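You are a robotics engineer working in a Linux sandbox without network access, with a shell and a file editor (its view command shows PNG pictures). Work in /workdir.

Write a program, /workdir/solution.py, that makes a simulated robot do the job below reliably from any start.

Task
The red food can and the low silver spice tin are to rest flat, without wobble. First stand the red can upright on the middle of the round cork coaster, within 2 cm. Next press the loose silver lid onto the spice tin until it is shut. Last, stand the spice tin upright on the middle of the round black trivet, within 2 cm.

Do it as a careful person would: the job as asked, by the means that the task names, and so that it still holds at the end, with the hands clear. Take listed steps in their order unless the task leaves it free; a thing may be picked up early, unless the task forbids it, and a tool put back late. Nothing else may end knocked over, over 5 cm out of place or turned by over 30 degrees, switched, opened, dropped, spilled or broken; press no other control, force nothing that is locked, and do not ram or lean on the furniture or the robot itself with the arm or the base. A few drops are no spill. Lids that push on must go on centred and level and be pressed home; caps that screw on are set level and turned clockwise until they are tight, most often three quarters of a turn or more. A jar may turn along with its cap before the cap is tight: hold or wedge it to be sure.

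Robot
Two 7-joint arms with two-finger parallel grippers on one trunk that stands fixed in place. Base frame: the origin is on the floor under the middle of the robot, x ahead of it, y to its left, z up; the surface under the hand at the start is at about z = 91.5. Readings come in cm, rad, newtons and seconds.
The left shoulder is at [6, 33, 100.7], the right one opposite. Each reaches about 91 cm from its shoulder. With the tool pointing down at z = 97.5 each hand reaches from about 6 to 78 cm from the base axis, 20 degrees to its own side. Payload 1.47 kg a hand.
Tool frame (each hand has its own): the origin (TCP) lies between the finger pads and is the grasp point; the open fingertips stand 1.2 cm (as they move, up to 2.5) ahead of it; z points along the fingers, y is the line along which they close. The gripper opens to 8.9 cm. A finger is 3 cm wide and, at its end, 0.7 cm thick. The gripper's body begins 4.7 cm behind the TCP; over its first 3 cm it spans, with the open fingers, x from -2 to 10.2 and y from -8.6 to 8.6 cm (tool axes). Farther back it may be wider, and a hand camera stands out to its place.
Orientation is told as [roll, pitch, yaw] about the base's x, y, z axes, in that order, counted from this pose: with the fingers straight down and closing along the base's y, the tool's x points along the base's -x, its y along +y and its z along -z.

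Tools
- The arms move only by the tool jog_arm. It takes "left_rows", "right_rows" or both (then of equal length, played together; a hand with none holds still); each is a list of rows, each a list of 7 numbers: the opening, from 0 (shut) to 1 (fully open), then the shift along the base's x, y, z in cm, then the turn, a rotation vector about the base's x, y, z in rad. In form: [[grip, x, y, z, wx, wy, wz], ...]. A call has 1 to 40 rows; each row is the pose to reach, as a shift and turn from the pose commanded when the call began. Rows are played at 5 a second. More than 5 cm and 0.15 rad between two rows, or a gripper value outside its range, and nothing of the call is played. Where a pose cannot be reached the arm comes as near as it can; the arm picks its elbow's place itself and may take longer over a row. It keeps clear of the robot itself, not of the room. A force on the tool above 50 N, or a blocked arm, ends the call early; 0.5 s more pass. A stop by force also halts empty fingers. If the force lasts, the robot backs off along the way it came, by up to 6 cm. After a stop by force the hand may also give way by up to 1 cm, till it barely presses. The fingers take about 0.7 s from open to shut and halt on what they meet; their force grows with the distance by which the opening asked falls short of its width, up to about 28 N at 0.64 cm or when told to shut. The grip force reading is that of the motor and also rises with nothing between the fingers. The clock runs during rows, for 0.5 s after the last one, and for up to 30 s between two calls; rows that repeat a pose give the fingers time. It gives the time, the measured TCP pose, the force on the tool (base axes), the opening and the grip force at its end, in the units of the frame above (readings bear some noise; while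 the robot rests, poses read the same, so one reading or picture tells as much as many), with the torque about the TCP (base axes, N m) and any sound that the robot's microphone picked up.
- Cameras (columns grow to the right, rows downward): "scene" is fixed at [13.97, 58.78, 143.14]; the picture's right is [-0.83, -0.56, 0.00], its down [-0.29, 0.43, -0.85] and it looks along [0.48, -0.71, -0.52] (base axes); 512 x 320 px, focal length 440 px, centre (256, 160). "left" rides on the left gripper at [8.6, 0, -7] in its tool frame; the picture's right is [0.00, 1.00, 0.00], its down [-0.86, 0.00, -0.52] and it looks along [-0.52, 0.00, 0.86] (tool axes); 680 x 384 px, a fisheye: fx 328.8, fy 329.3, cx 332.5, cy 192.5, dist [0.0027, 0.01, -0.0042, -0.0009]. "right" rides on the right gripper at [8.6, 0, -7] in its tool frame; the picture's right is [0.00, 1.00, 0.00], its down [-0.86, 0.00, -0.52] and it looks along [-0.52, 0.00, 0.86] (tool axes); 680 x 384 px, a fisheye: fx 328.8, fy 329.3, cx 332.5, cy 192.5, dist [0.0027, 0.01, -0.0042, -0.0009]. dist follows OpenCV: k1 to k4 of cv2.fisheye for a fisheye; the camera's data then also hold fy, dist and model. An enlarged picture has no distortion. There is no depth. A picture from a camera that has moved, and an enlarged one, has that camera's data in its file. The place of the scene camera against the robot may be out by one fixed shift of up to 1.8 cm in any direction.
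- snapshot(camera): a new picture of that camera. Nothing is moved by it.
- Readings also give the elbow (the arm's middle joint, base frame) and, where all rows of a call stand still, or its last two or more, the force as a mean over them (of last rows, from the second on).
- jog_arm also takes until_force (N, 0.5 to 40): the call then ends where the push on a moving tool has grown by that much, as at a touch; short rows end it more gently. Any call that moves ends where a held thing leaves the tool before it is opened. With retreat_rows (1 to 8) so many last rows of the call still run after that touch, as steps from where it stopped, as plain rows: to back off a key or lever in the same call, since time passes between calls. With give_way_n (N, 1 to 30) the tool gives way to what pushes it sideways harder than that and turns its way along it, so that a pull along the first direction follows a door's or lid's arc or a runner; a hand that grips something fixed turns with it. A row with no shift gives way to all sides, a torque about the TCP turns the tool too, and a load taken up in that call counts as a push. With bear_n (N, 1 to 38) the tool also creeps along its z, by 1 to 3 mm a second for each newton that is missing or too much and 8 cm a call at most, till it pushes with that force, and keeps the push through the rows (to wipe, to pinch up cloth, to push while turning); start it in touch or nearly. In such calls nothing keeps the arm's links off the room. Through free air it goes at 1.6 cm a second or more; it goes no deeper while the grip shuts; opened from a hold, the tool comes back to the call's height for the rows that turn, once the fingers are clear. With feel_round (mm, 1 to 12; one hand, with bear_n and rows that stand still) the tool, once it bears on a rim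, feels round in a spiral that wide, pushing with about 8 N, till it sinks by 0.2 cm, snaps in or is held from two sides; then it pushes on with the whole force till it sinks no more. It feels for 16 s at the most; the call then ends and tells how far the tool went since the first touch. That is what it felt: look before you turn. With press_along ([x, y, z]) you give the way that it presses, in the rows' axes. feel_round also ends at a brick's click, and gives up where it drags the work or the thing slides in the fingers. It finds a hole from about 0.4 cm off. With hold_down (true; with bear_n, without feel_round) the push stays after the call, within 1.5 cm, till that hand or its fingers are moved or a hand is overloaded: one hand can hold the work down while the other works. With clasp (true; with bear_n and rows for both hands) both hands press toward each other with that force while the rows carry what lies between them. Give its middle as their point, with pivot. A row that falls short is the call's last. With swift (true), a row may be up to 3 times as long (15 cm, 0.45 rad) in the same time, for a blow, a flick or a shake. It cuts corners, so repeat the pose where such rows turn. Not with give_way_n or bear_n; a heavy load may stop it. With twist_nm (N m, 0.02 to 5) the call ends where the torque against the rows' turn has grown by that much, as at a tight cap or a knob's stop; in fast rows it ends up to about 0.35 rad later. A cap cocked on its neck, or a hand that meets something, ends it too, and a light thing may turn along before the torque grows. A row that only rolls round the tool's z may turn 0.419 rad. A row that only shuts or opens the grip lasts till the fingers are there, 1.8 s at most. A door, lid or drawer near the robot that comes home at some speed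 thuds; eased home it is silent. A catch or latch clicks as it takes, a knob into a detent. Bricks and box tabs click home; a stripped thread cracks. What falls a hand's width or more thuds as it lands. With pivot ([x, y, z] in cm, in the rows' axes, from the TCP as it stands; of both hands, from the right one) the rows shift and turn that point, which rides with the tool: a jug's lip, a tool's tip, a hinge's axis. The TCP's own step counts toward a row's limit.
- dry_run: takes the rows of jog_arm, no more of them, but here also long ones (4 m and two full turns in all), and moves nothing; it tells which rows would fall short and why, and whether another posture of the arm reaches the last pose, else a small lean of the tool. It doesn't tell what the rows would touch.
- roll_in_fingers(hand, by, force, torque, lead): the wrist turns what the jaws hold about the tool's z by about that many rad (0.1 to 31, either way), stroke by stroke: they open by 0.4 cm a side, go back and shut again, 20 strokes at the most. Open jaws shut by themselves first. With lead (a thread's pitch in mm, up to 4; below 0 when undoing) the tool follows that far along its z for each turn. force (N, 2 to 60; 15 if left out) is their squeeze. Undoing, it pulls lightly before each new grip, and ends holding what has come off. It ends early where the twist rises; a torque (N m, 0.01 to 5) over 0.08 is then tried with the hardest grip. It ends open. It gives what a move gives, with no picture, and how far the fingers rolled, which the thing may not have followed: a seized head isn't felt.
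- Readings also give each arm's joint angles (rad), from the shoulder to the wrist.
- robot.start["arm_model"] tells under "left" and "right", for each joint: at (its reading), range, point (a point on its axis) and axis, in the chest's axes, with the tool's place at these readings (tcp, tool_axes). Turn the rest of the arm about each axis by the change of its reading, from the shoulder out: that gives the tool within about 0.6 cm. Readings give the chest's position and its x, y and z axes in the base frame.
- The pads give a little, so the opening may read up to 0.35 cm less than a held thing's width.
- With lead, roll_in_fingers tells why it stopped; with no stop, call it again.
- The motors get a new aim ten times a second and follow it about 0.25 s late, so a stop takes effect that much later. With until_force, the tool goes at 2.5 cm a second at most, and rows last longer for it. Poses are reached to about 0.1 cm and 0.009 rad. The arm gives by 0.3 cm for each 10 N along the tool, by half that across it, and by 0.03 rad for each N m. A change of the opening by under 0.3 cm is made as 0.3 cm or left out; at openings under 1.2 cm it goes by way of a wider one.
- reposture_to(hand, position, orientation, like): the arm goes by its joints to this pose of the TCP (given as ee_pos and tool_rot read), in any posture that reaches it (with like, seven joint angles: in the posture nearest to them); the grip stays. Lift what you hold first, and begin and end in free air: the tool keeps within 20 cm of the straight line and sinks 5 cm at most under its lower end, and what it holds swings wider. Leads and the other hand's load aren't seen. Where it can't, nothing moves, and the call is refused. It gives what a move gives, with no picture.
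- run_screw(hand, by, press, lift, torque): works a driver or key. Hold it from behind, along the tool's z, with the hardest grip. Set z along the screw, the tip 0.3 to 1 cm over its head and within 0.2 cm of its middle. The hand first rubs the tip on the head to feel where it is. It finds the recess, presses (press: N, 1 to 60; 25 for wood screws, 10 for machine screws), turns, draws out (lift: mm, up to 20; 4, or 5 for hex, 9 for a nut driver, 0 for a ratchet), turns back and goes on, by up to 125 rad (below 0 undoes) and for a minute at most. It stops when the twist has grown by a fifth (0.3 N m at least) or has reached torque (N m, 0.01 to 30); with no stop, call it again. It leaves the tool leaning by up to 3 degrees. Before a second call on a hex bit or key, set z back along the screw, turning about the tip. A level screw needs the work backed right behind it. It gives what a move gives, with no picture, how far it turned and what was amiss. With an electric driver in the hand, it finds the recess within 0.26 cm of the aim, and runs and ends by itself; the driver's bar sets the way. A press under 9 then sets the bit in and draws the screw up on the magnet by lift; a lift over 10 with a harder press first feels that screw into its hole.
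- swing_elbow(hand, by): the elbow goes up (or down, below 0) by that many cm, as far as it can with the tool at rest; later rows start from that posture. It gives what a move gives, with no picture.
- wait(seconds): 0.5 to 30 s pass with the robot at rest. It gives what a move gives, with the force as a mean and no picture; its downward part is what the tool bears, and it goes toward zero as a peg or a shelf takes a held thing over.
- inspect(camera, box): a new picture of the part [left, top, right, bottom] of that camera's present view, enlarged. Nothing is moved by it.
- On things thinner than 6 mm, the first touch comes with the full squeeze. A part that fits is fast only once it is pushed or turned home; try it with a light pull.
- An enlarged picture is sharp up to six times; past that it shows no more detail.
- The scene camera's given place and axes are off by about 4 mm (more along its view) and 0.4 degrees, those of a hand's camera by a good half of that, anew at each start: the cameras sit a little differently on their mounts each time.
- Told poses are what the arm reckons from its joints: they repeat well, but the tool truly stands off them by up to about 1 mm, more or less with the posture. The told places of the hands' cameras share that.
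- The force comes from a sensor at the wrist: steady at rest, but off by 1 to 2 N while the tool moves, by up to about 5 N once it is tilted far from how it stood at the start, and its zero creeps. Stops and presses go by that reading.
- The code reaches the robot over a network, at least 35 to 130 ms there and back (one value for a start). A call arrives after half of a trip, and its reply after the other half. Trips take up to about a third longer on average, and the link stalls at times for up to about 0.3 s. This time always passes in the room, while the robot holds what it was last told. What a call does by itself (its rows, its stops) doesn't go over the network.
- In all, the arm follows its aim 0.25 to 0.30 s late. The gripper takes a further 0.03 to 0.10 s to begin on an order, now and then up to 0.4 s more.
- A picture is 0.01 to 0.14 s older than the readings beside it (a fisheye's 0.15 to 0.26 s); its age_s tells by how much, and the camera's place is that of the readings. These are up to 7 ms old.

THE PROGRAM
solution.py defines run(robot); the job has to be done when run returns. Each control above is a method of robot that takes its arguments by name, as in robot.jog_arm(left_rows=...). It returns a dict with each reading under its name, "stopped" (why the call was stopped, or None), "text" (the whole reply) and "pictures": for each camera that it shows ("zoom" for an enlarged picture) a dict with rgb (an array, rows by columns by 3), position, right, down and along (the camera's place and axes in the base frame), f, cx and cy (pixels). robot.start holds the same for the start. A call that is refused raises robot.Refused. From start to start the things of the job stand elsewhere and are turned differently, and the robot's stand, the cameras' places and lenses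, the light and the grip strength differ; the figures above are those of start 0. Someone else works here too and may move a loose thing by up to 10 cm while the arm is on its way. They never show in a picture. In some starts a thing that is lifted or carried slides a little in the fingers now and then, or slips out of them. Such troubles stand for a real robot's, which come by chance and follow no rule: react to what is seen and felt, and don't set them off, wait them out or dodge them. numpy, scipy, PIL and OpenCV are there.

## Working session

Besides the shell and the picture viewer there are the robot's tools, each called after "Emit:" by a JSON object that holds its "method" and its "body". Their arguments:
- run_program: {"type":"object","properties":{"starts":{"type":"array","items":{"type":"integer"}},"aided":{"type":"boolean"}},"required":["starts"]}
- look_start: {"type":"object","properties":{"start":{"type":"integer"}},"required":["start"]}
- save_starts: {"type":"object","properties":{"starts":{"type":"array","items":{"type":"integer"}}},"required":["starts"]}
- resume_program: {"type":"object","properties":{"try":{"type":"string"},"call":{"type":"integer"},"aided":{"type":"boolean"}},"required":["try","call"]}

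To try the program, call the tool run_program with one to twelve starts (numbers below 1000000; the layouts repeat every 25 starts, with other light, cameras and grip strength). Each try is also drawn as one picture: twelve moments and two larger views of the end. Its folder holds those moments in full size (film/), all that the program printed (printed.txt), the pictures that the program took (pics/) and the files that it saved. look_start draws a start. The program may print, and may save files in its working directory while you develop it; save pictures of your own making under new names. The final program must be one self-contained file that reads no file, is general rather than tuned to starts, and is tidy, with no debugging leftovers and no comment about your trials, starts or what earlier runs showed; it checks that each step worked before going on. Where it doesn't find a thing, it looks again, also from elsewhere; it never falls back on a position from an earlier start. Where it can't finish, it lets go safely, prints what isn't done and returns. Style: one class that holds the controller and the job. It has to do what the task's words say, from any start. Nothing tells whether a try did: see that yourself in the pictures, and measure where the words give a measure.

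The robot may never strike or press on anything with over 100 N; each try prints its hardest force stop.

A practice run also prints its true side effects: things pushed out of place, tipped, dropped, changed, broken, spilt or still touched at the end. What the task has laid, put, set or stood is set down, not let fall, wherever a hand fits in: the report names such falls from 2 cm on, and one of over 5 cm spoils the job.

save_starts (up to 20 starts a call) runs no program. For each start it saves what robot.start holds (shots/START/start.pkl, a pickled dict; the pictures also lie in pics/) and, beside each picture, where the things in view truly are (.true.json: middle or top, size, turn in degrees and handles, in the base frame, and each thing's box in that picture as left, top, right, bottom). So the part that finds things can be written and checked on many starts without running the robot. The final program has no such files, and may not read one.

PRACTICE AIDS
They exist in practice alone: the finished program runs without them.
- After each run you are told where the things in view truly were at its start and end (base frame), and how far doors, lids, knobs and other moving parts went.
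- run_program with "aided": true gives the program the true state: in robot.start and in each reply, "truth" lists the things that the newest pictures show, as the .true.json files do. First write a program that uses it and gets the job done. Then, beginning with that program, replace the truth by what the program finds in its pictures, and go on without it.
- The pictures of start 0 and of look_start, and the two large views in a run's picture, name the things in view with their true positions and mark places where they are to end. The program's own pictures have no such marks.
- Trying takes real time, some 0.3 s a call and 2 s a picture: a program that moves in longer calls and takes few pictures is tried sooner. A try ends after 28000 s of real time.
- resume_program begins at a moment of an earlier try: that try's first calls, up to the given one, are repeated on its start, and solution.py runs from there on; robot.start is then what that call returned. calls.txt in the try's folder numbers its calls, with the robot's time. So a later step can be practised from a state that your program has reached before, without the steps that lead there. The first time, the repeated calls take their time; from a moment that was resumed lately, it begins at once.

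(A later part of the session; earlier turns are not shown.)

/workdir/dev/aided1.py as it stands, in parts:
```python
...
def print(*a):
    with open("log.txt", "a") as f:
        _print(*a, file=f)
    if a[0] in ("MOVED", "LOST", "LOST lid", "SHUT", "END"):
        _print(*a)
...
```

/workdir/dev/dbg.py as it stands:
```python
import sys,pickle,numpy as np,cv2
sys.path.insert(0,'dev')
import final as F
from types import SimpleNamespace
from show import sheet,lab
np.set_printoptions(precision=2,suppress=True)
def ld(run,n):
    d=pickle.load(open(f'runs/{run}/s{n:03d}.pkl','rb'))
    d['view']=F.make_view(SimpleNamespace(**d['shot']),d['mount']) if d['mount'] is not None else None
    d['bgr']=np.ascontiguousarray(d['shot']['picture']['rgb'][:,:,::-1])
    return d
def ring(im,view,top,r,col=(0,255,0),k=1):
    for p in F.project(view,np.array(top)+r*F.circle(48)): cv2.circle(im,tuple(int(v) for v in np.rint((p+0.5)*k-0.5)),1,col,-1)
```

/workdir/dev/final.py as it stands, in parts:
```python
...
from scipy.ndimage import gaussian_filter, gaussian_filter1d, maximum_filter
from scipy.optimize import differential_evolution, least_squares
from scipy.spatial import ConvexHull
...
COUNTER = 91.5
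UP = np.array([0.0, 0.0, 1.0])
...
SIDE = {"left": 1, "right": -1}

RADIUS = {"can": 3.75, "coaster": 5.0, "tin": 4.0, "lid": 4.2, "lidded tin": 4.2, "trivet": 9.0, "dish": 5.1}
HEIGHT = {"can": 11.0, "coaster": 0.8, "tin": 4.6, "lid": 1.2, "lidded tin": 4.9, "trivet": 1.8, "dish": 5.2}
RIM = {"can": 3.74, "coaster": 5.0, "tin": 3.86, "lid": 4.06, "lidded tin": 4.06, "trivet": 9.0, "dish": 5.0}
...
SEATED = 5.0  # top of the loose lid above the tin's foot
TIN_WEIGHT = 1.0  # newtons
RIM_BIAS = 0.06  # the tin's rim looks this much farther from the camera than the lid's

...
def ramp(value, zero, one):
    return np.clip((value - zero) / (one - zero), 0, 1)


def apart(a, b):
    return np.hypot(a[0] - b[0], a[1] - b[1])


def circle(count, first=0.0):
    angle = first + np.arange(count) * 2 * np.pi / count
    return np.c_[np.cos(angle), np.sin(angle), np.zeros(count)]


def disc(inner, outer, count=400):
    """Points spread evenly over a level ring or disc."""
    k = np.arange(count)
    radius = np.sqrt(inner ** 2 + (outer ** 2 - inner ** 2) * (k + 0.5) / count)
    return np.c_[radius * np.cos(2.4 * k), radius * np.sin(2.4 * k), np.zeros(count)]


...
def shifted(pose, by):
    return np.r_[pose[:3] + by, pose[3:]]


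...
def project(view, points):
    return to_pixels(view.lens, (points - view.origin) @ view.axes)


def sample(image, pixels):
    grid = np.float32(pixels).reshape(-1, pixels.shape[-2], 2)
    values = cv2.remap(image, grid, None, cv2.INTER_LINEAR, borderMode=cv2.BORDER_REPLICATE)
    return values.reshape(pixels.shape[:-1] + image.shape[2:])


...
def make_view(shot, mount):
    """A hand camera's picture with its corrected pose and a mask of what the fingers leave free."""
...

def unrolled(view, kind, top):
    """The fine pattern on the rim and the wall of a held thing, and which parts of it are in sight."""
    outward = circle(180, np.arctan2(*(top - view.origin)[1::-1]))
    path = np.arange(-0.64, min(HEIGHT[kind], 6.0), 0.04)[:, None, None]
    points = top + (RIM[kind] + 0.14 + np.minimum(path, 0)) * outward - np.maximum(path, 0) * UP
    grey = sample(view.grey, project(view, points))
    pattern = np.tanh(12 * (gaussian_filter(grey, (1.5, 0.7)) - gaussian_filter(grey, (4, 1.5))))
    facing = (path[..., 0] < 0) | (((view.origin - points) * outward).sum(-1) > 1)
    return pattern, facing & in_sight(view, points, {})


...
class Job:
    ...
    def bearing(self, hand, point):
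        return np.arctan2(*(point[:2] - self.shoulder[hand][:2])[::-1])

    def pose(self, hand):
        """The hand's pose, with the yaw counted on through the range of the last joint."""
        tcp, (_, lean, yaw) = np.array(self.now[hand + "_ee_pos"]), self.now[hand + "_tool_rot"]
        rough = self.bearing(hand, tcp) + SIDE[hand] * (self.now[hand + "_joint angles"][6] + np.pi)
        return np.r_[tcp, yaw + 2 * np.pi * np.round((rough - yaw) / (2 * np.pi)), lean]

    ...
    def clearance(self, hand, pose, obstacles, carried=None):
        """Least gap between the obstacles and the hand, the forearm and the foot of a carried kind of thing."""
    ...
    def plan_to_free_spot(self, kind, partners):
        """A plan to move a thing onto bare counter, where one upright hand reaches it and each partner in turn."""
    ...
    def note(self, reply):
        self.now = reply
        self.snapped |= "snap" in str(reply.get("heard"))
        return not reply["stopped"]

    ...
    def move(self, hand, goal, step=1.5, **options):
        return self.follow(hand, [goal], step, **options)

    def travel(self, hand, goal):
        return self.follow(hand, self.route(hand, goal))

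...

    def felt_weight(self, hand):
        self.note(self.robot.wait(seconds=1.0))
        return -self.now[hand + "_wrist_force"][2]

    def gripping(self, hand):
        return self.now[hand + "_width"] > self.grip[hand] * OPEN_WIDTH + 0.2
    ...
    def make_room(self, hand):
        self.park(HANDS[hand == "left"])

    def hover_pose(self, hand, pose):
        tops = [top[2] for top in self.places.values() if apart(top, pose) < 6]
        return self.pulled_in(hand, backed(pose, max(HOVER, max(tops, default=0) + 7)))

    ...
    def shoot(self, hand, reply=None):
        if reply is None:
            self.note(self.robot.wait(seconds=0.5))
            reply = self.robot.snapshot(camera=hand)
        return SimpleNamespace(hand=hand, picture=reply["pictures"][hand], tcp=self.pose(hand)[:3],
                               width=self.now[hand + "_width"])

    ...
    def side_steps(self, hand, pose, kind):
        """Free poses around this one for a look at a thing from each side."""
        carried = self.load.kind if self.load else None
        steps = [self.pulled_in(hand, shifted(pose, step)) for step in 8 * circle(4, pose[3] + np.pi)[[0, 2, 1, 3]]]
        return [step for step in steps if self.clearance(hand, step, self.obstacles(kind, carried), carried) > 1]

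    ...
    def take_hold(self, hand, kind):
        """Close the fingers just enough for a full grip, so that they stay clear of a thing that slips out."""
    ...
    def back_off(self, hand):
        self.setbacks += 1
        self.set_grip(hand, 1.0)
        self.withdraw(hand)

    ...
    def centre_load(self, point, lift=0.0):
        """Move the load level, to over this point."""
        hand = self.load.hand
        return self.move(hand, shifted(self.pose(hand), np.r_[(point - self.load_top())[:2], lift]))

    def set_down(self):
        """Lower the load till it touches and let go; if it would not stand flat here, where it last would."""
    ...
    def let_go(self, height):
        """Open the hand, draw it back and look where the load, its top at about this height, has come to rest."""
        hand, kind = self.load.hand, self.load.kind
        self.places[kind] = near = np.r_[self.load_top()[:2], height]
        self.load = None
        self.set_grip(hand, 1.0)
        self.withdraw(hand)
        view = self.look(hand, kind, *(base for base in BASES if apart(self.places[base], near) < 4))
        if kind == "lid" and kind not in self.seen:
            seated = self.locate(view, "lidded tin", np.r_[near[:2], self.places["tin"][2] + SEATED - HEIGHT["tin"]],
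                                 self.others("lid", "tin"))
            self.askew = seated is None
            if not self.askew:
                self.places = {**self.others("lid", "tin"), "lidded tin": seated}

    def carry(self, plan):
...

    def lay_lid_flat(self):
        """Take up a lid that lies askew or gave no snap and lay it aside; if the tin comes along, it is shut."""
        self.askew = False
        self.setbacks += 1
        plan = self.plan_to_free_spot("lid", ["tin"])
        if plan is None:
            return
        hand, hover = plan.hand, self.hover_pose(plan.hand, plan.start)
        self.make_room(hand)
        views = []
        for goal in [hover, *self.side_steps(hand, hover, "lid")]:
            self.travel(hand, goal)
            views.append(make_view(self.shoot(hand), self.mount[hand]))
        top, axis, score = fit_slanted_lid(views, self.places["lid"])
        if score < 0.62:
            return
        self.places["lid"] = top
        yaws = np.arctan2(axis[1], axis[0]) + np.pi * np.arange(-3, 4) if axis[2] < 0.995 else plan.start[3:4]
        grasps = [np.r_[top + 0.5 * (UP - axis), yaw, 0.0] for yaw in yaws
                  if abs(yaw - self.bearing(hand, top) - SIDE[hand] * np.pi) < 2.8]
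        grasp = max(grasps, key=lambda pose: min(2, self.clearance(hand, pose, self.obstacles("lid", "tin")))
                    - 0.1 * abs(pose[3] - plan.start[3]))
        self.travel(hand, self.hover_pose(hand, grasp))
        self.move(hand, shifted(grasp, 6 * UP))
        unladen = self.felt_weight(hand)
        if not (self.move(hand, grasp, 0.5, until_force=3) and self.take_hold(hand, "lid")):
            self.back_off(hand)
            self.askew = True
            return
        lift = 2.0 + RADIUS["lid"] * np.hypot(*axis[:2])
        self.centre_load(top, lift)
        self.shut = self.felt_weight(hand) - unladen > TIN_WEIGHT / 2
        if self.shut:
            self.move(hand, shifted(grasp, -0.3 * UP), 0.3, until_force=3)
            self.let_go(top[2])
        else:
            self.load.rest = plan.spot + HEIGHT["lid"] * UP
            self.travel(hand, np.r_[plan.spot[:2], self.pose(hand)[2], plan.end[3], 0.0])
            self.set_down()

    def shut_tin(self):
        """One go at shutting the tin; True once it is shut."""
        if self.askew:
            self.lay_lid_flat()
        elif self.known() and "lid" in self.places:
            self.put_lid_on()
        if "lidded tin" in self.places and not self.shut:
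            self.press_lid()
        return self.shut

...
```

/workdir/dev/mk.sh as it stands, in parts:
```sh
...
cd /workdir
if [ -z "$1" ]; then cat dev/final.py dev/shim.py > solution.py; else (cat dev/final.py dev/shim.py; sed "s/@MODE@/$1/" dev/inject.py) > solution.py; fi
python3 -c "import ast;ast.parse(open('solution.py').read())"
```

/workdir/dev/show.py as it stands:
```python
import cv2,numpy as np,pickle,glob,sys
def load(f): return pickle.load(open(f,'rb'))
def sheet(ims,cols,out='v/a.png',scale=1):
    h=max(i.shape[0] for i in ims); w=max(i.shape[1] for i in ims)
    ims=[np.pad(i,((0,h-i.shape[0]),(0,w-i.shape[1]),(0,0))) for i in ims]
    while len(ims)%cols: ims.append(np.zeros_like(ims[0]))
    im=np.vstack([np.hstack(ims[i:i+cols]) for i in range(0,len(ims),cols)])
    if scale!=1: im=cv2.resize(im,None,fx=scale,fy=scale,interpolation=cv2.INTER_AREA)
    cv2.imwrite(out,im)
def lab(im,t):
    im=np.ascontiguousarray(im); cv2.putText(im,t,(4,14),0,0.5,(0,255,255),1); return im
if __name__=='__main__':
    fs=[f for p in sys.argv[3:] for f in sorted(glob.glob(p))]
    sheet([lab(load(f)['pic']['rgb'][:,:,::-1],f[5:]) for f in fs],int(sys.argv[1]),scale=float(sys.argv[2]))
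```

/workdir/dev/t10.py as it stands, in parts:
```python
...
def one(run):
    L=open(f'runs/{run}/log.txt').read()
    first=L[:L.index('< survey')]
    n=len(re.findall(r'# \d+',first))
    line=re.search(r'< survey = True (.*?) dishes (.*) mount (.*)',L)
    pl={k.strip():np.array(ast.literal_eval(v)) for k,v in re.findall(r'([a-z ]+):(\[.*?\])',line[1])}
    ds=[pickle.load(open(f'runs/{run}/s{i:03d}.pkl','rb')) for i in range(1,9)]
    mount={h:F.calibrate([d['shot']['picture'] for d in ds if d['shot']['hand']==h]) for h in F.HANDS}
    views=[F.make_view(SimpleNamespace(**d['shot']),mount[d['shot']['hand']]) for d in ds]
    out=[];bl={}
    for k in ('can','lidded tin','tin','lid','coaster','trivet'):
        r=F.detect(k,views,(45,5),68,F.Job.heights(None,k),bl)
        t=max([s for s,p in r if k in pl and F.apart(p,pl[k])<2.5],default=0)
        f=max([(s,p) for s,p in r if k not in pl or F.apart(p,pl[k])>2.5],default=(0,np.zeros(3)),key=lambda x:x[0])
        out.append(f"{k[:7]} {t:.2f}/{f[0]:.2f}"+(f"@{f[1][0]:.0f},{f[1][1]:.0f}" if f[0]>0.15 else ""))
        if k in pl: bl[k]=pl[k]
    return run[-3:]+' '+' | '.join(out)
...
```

View /workdir/v/a.png

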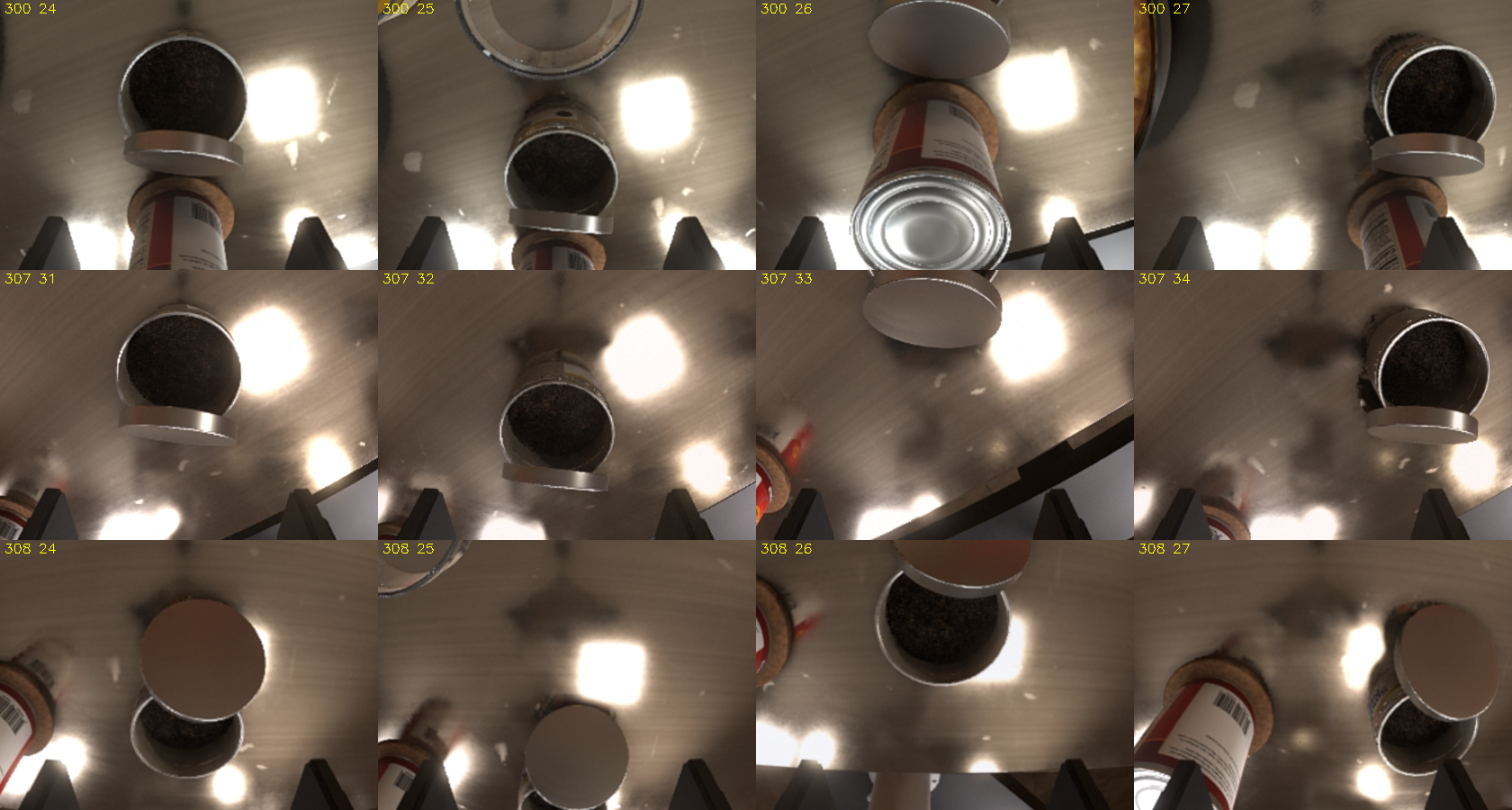

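```bash
cd /workdir && cat > dev/t11.py <<'E'
from dbg import *
from final import *
from scipy.optimize import minimize
import re,time,ast
def fit_slanted_lid(views, tin):
    """A lid that lies on the tin or leans on it: the middle of its top, its upward axis and a score."""
    points = np.vstack([RIM["lid"] * circle(36), disc(0, 0.8 * RIM["lid"], 18)])
    slopes = [np.dstack(np.gradient(cv2.GaussianBlur(view.grey, (0, 0), 1.5))) * view.free[..., None] for view in views]

    def turns(guesses):
        return Rotation.from_rotvec(guesses[:, 3:] @ np.eye(3)[:2]).as_matrix()

    def scores(guesses):
        at = guesses[:, None, :3] + points @ turns(guesses).transpose(0, 2, 1)
        total = 0
        for view, slope in zip(views, slopes):
            pixels = project(view, at)
            rise = sample(slope, pixels) @ [1j, 1]
            rise = rise ** 2 / (abs(rise) ** 2 + EPS ** 2)
            rim = pixels[:, :36] @ [1, 1j]
            along = np.exp(-2j * np.angle(np.roll(rim, 1, 1) - np.roll(rim, -1, 1)))
            total -= (rise[:, :36] * along).real.mean(1) + W * abs(rise[:, 36:]).mean(1)
        return total / len(views)

    way, out, slant = np.mgrid[0:2 * np.pi:0.08, 0:7.5:0.25, 0:1.5:0.1].reshape(3, -1)
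    height = np.maximum(COUNTER + RADIUS["lid"] * np.sin(slant) + HEIGHT["lid"] * np.cos(slant),
                        tin[2] + 0.2 + (RADIUS["tin"] - out) * np.tan(slant))
    x, y = np.cos(way), np.sin(way)
    guesses = np.c_[tin[0] + out * x, tin[1] + out * y, height, -slant * y, slant * x][height < tin[2] + 1.6]
    random = np.random.default_rng(0)
    for spread in (0.3, 0.3, 0.2, 0.2, 0.1, 0.1, 0.05):
        best = guesses[np.argsort(-scores(guesses))[:60]]
        guesses = np.vstack([best, np.repeat(best, 30, 0) + spread * random.normal(size=(1800, 5)) * [1, 1, 1, 0.2, 0.2]])
    return best[0, :3], turns(best)[0, :, 2], scores(best)[0]
ims=[]
for run,t0,sel in (('014_start300',108.3,(0,2,3,4)),('014_start307',163.4,(0,2,3,4)),('014_start308',104.8,(0,2,3,4)),('014_start310',108.4,(0,2,3,4)),('015_start300',109.5,range(5)),('015_start307',141,range(5)),('015_start308',106,range(5)),('015_start310',163.3,range(5)),('015_start321',171.4,range(5)),('014_start304',102.9,(0,1,2))):
    L=open(f'runs/{run}/log.txt').read()
    ns=[int(m[2]) for m in re.finditer(r'([\d.]+) +# (\d+)',L) if t0<float(m[1])][:6]
    ds=[ld(run,ns[i]) for i in sel]; tin=ld(run,ns[0]-1)['places']; tin=tin.get('tin',tin.get('lidded tin'))*[1,1,0]+[0,0,96.1]
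    o=run
    for EPS,W in ((0.02,1),(0.012,0.5),(0.02,0.5)):
        t=time.time(); c,n,s=fit_slanted_lid([d['view'] for d in ds],tin)
        o+=f" | {c} {np.degrees(np.arccos(n[2])):.0f} {np.degrees(np.arctan2(n[1],n[0])):.0f} {s:.2f}"
    print(o,round(time.time()-t,1))
    R=Rotation.align_vectors([n],[UP])[0].as_matrix()
    for d in (ds[0],ds[-1]):
        im=d['bgr']
        for p in project(d['view'],c+4.06*circle(40)@R.T): cv2.circle(im,tuple(int(v) for v in np.rint(p)),1,(0,255,0),-1)
        ims.append(im[:270,150:530])
sheet(ims,4,scale=0.8)
E
python3 dev/t11.py
```

```text
014_start300 | [64.29 18.76 96.66] 18 137 0.65 | [64.32 18.73 96.66] 18 136 0.70 | [64.33 18.73 96.72] 18 135 0.74 0.6
014_start307 | [54.5  -4.78 96.49] 21 -161 0.72 | [54.49 -4.75 96.45] 20 -162 0.75 | [54.53 -4.77 96.46] 20 -160 0.76 0.6
014_start308 | [27.63 50.31 94.75] 40 -180 0.34 | [27.67 50.27 94.82] 40 179 0.49 | [33.34 50.02 94.85] 10 147 0.50 0.6
014_start310 | [57.05 -2.13 94.85] 37 155 0.69 | [57.03 -2.13 94.82] 37 155 0.74 | [56.98 -2.15 94.77] 37 156 0.72 0.6
015_start300 | [60.47 17.72 95.37] 51 157 0.29 | [60.48 17.71 95.41] 51 157 0.42 | [60.49 17.68 95.42] 51 157 0.47 0.8
015_start307 | [57.1  -2.67 95.25] 3 -159 0.05 | [53.98 -0.08 95.56] 53 138 0.44 | [53.92 -0.14 95.51] 52 138 0.44 0.8
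015_start308 | [36.91 54.12 94.94] 42 34 0.65 | [36.89 54.08 94.87] 43 35 0.69 | [36.9  54.09 94.91] 41 33 0.66 0.8
015_start310 | [62.73 -5.28 96.5 ] 1 -170 0.70 | [62.67 -5.23 96.35] 1 -119 0.73 | [62.76 -5.28 96.5 ] 1 -171 0.76 0.8
015_start321 | [67.79 -7.45 96.5 ] 2 -132 0.55 | [67.76 -7.44 96.45] 2 -155 0.60 | [67.76 -7.43 96.51] 2 -148 0.61 0.8
014_start304 | [60.41 11.66 93.46] 4 -175 0.59 | [60.99 11.88 94.25] 12 139 0.51 | [65.5  18.86 95.59] 5 152 0.52 0.5
```

View /workdir/v/a.png

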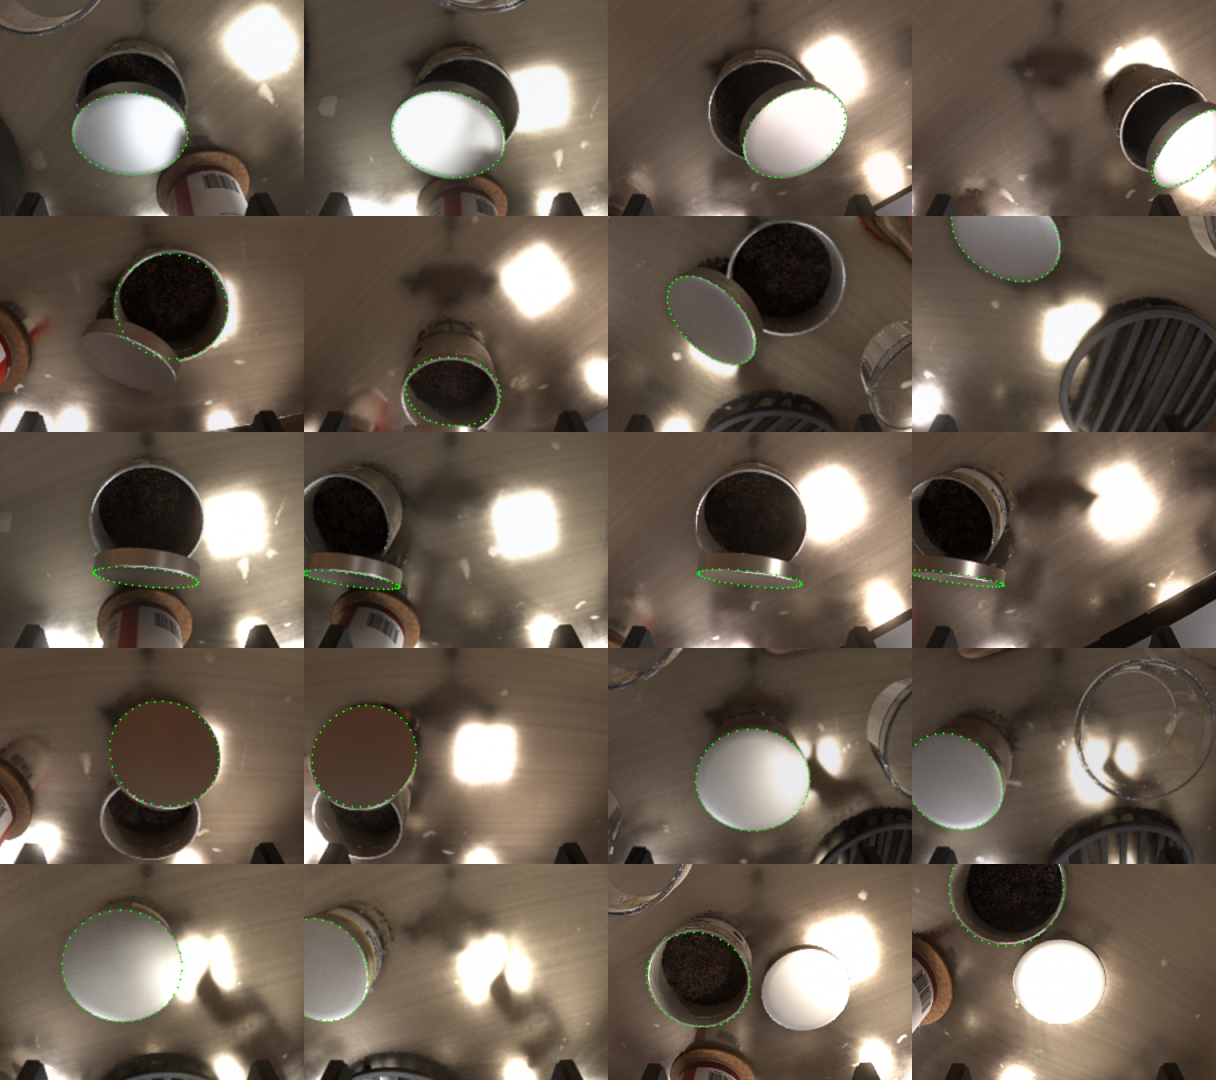

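```bash
cd /workdir && python3 - <<'E'
s=open('dev/final.py').read()
def rep(a,b,n=1):
    global s
    assert s.count(a)==n,(a,s.count(a))
    s=s.replace(a,b)
rep("differential_evolution, least_squares","least_squares")
a=s.index("def fit_slanted_lid("); b=s.index("def unrolled(")
s=s[:a]+'''def fit_slanted_lid(views, tin):
    """A lid that lies on the tin or leans on it: the middle of its top, its upward axis and a score (0 to 1)."""
    points = np.vstack([RIM["lid"] * circle(36), disc(0, 0.8 * RIM["lid"], 18)])
    images = []
    for view in views:
        grey = cv2.GaussianBlur(view.grey, (0, 0), 1.5)
        dark = ramp(grey - np.median(grey), -0.4, -0.8)
        images.append(np.dstack([*np.gradient(grey), dark]) * view.free[..., None])

    def turns(guesses):
        return Rotation.from_rotvec(guesses[:, 3:] @ np.eye(3)[:2]).as_matrix()

    def scores(guesses):
        """Edges along the rim count for a guess, and edges or dark spice inside it count against it."""
        at = guesses[:, None, :3] + points @ turns(guesses).transpose(0, 2, 1)
        total = 0
        for view, image in zip(views, images):
            pixels = project(view, at)
            down, right, dark = np.moveaxis(sample(image, pixels), -1, 0)
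            edge = (right + 1j * down) ** 2 / (right ** 2 + down ** 2 + 0.012 ** 2)
            rim = pixels[:, :36] @ [1, 1j]
            along = np.exp(-2j * np.angle(np.roll(rim, 1, 1) - np.roll(rim, -1, 1)))
            total -= (edge[:, :36] * along).real.mean(1) + 0.5 * (abs(edge) + dark)[:, 36:].mean(1)
        return total / len(views)

    way, out, slant = np.mgrid[0:2 * np.pi:0.08, 0:7.5:0.25, 0:1.5:0.1].reshape(3, -1)
    height = np.maximum(COUNTER + RADIUS["lid"] * np.sin(slant) + HEIGHT["lid"] * np.cos(slant),
                        tin[2] + 0.2 + (RADIUS["tin"] - out) * np.tan(slant))
    x, y = np.cos(way), np.sin(way)
    guesses = np.c_[tin[0] + out * x, tin[1] + out * y, height, -slant * y, slant * x][height < tin[2] + 1.6]
    random = np.random.default_rng(0)
    for spread in (0.3, 0.3, 0.2, 0.2, 0.1, 0.1, 0.05, 0.0):
        best = guesses[np.argsort(-scores(guesses))[:60]]
        steps = spread * random.normal(size=(1800, 5)) * [1, 1, 1, 0.2, 0.2]
        guesses = np.vstack([best, np.repeat(best, 30, 0) + steps])
    return best[0, :3], turns(best)[0, :, 2], scores(best)[0]


'''+s[b:]
rep('''    def felt_weight(self, hand):
        self.note(self.robot.wait(seconds=1.0))
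        return -self.now[hand + "_wrist_force"][2]

''','')
rep('TIN_WEIGHT = 1.0  # newtons\n','')
a=s.index("    def lay_lid_flat(self):"); b=s.index("    def shut_tin(self):")
s=s[:a]+'''    def lay_lid_flat(self):
        """Take up a lid that lies askew or gave no snap, by the two sides that are level, and lay it aside."""
        self.askew = False
        self.setbacks += 1
        plan = self.plan_to_free_spot("lid", ["tin"])
        if plan is None:
            return
        hand, hover = plan.hand, self.hover_pose(plan.hand, plan.start)
        self.make_room(hand)
        views = []
        for goal in [hover, *self.side_steps(hand, hover, "lid")]:
            self.travel(hand, goal)
            views.append(make_view(self.shoot(hand), self.mount[hand]))
        top, axis, score = fit_slanted_lid(views, self.places["tin"])
        if score < 0.3:
            return
        self.places["lid"] = top
        yaws = np.arctan2(axis[1], axis[0]) + np.pi * np.arange(-3, 4) if axis[2] < 0.99 else plan.start[3:4]
        grasps = [np.r_[top + 0.6 * (UP - axis), yaw, 0.0] for yaw in yaws
                  if abs(yaw - self.bearing(hand, top) - SIDE[hand] * np.pi) < 2.8]
        obstacles = self.obstacles("lid", "tin")
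        grasp = max(grasps, key=lambda pose: min(2, self.clearance(hand, pose, obstacles))
                    - 0.1 * abs(pose[3] - plan.start[3]))
        self.travel(hand, self.hover_pose(hand, grasp))
        self.move(hand, shifted(grasp, 5 * UP))
        if self.move(hand, grasp, 0.5, until_force=3) and self.take_hold(hand, "lid"):
            self.load.rest = plan.spot + HEIGHT["lid"] * UP
            self.centre_load(top + 6 * axis * (axis[2] < 0.9), 2.5 + 2 * np.hypot(*axis[:2]))
            self.travel(hand, np.r_[plan.spot[:2], self.pose(hand)[2], plan.end[3], 0.0])
            self.set_down()
        else:
            self.back_off(hand)
            self.askew = True

'''+s[b:]
rep('''            if not self.askew:
''','''            if not self.askew:
                self.shut = apart(seated, self.places["tin"]) > 4  # the tin has come along with its lid
''')
open('dev/final.py','w').write(s)
s=open('dev/shim.py').read().replace(" felt_weight","")
open('dev/shim.py','w').write(s)
s=open('dev/t11.py').read()
a=s.index("def fit_sl"); b=s.index("ims=[]")
s=s[:a]+s[b:]
s=s.replace("((0.02,1),(0.012,0.5),(0.02,0.5))","((0,0),)")
open('dev/t11.py','w').write(s)
E
python3 dev/t11.py
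```

```text
014_start300 | [64.32 18.73 96.68] 17 136 0.70 0.7
014_start307 | [54.54 -4.78 96.51] 21 -161 0.75 0.6
014_start308 | [27.71 50.26 94.88] 40 179 0.49 0.6
014_start310 | [57.06 -2.12 94.85] 36 156 0.74 0.7
015_start300 | [60.5  17.7  95.42] 51 157 0.43 0.8
015_start307 | [53.94 -0.08 95.52] 53 137 0.45 0.8
015_start308 | [36.89 54.12 94.92] 43 34 0.70 0.8
015_start310 | [62.67 -5.23 96.35] 1 -119 0.73 0.8
015_start321 | [67.77 -7.45 96.55] 3 178 0.60 0.8
014_start304 | [60.39 11.28 93.77] 11 -155 0.61 0.5
```

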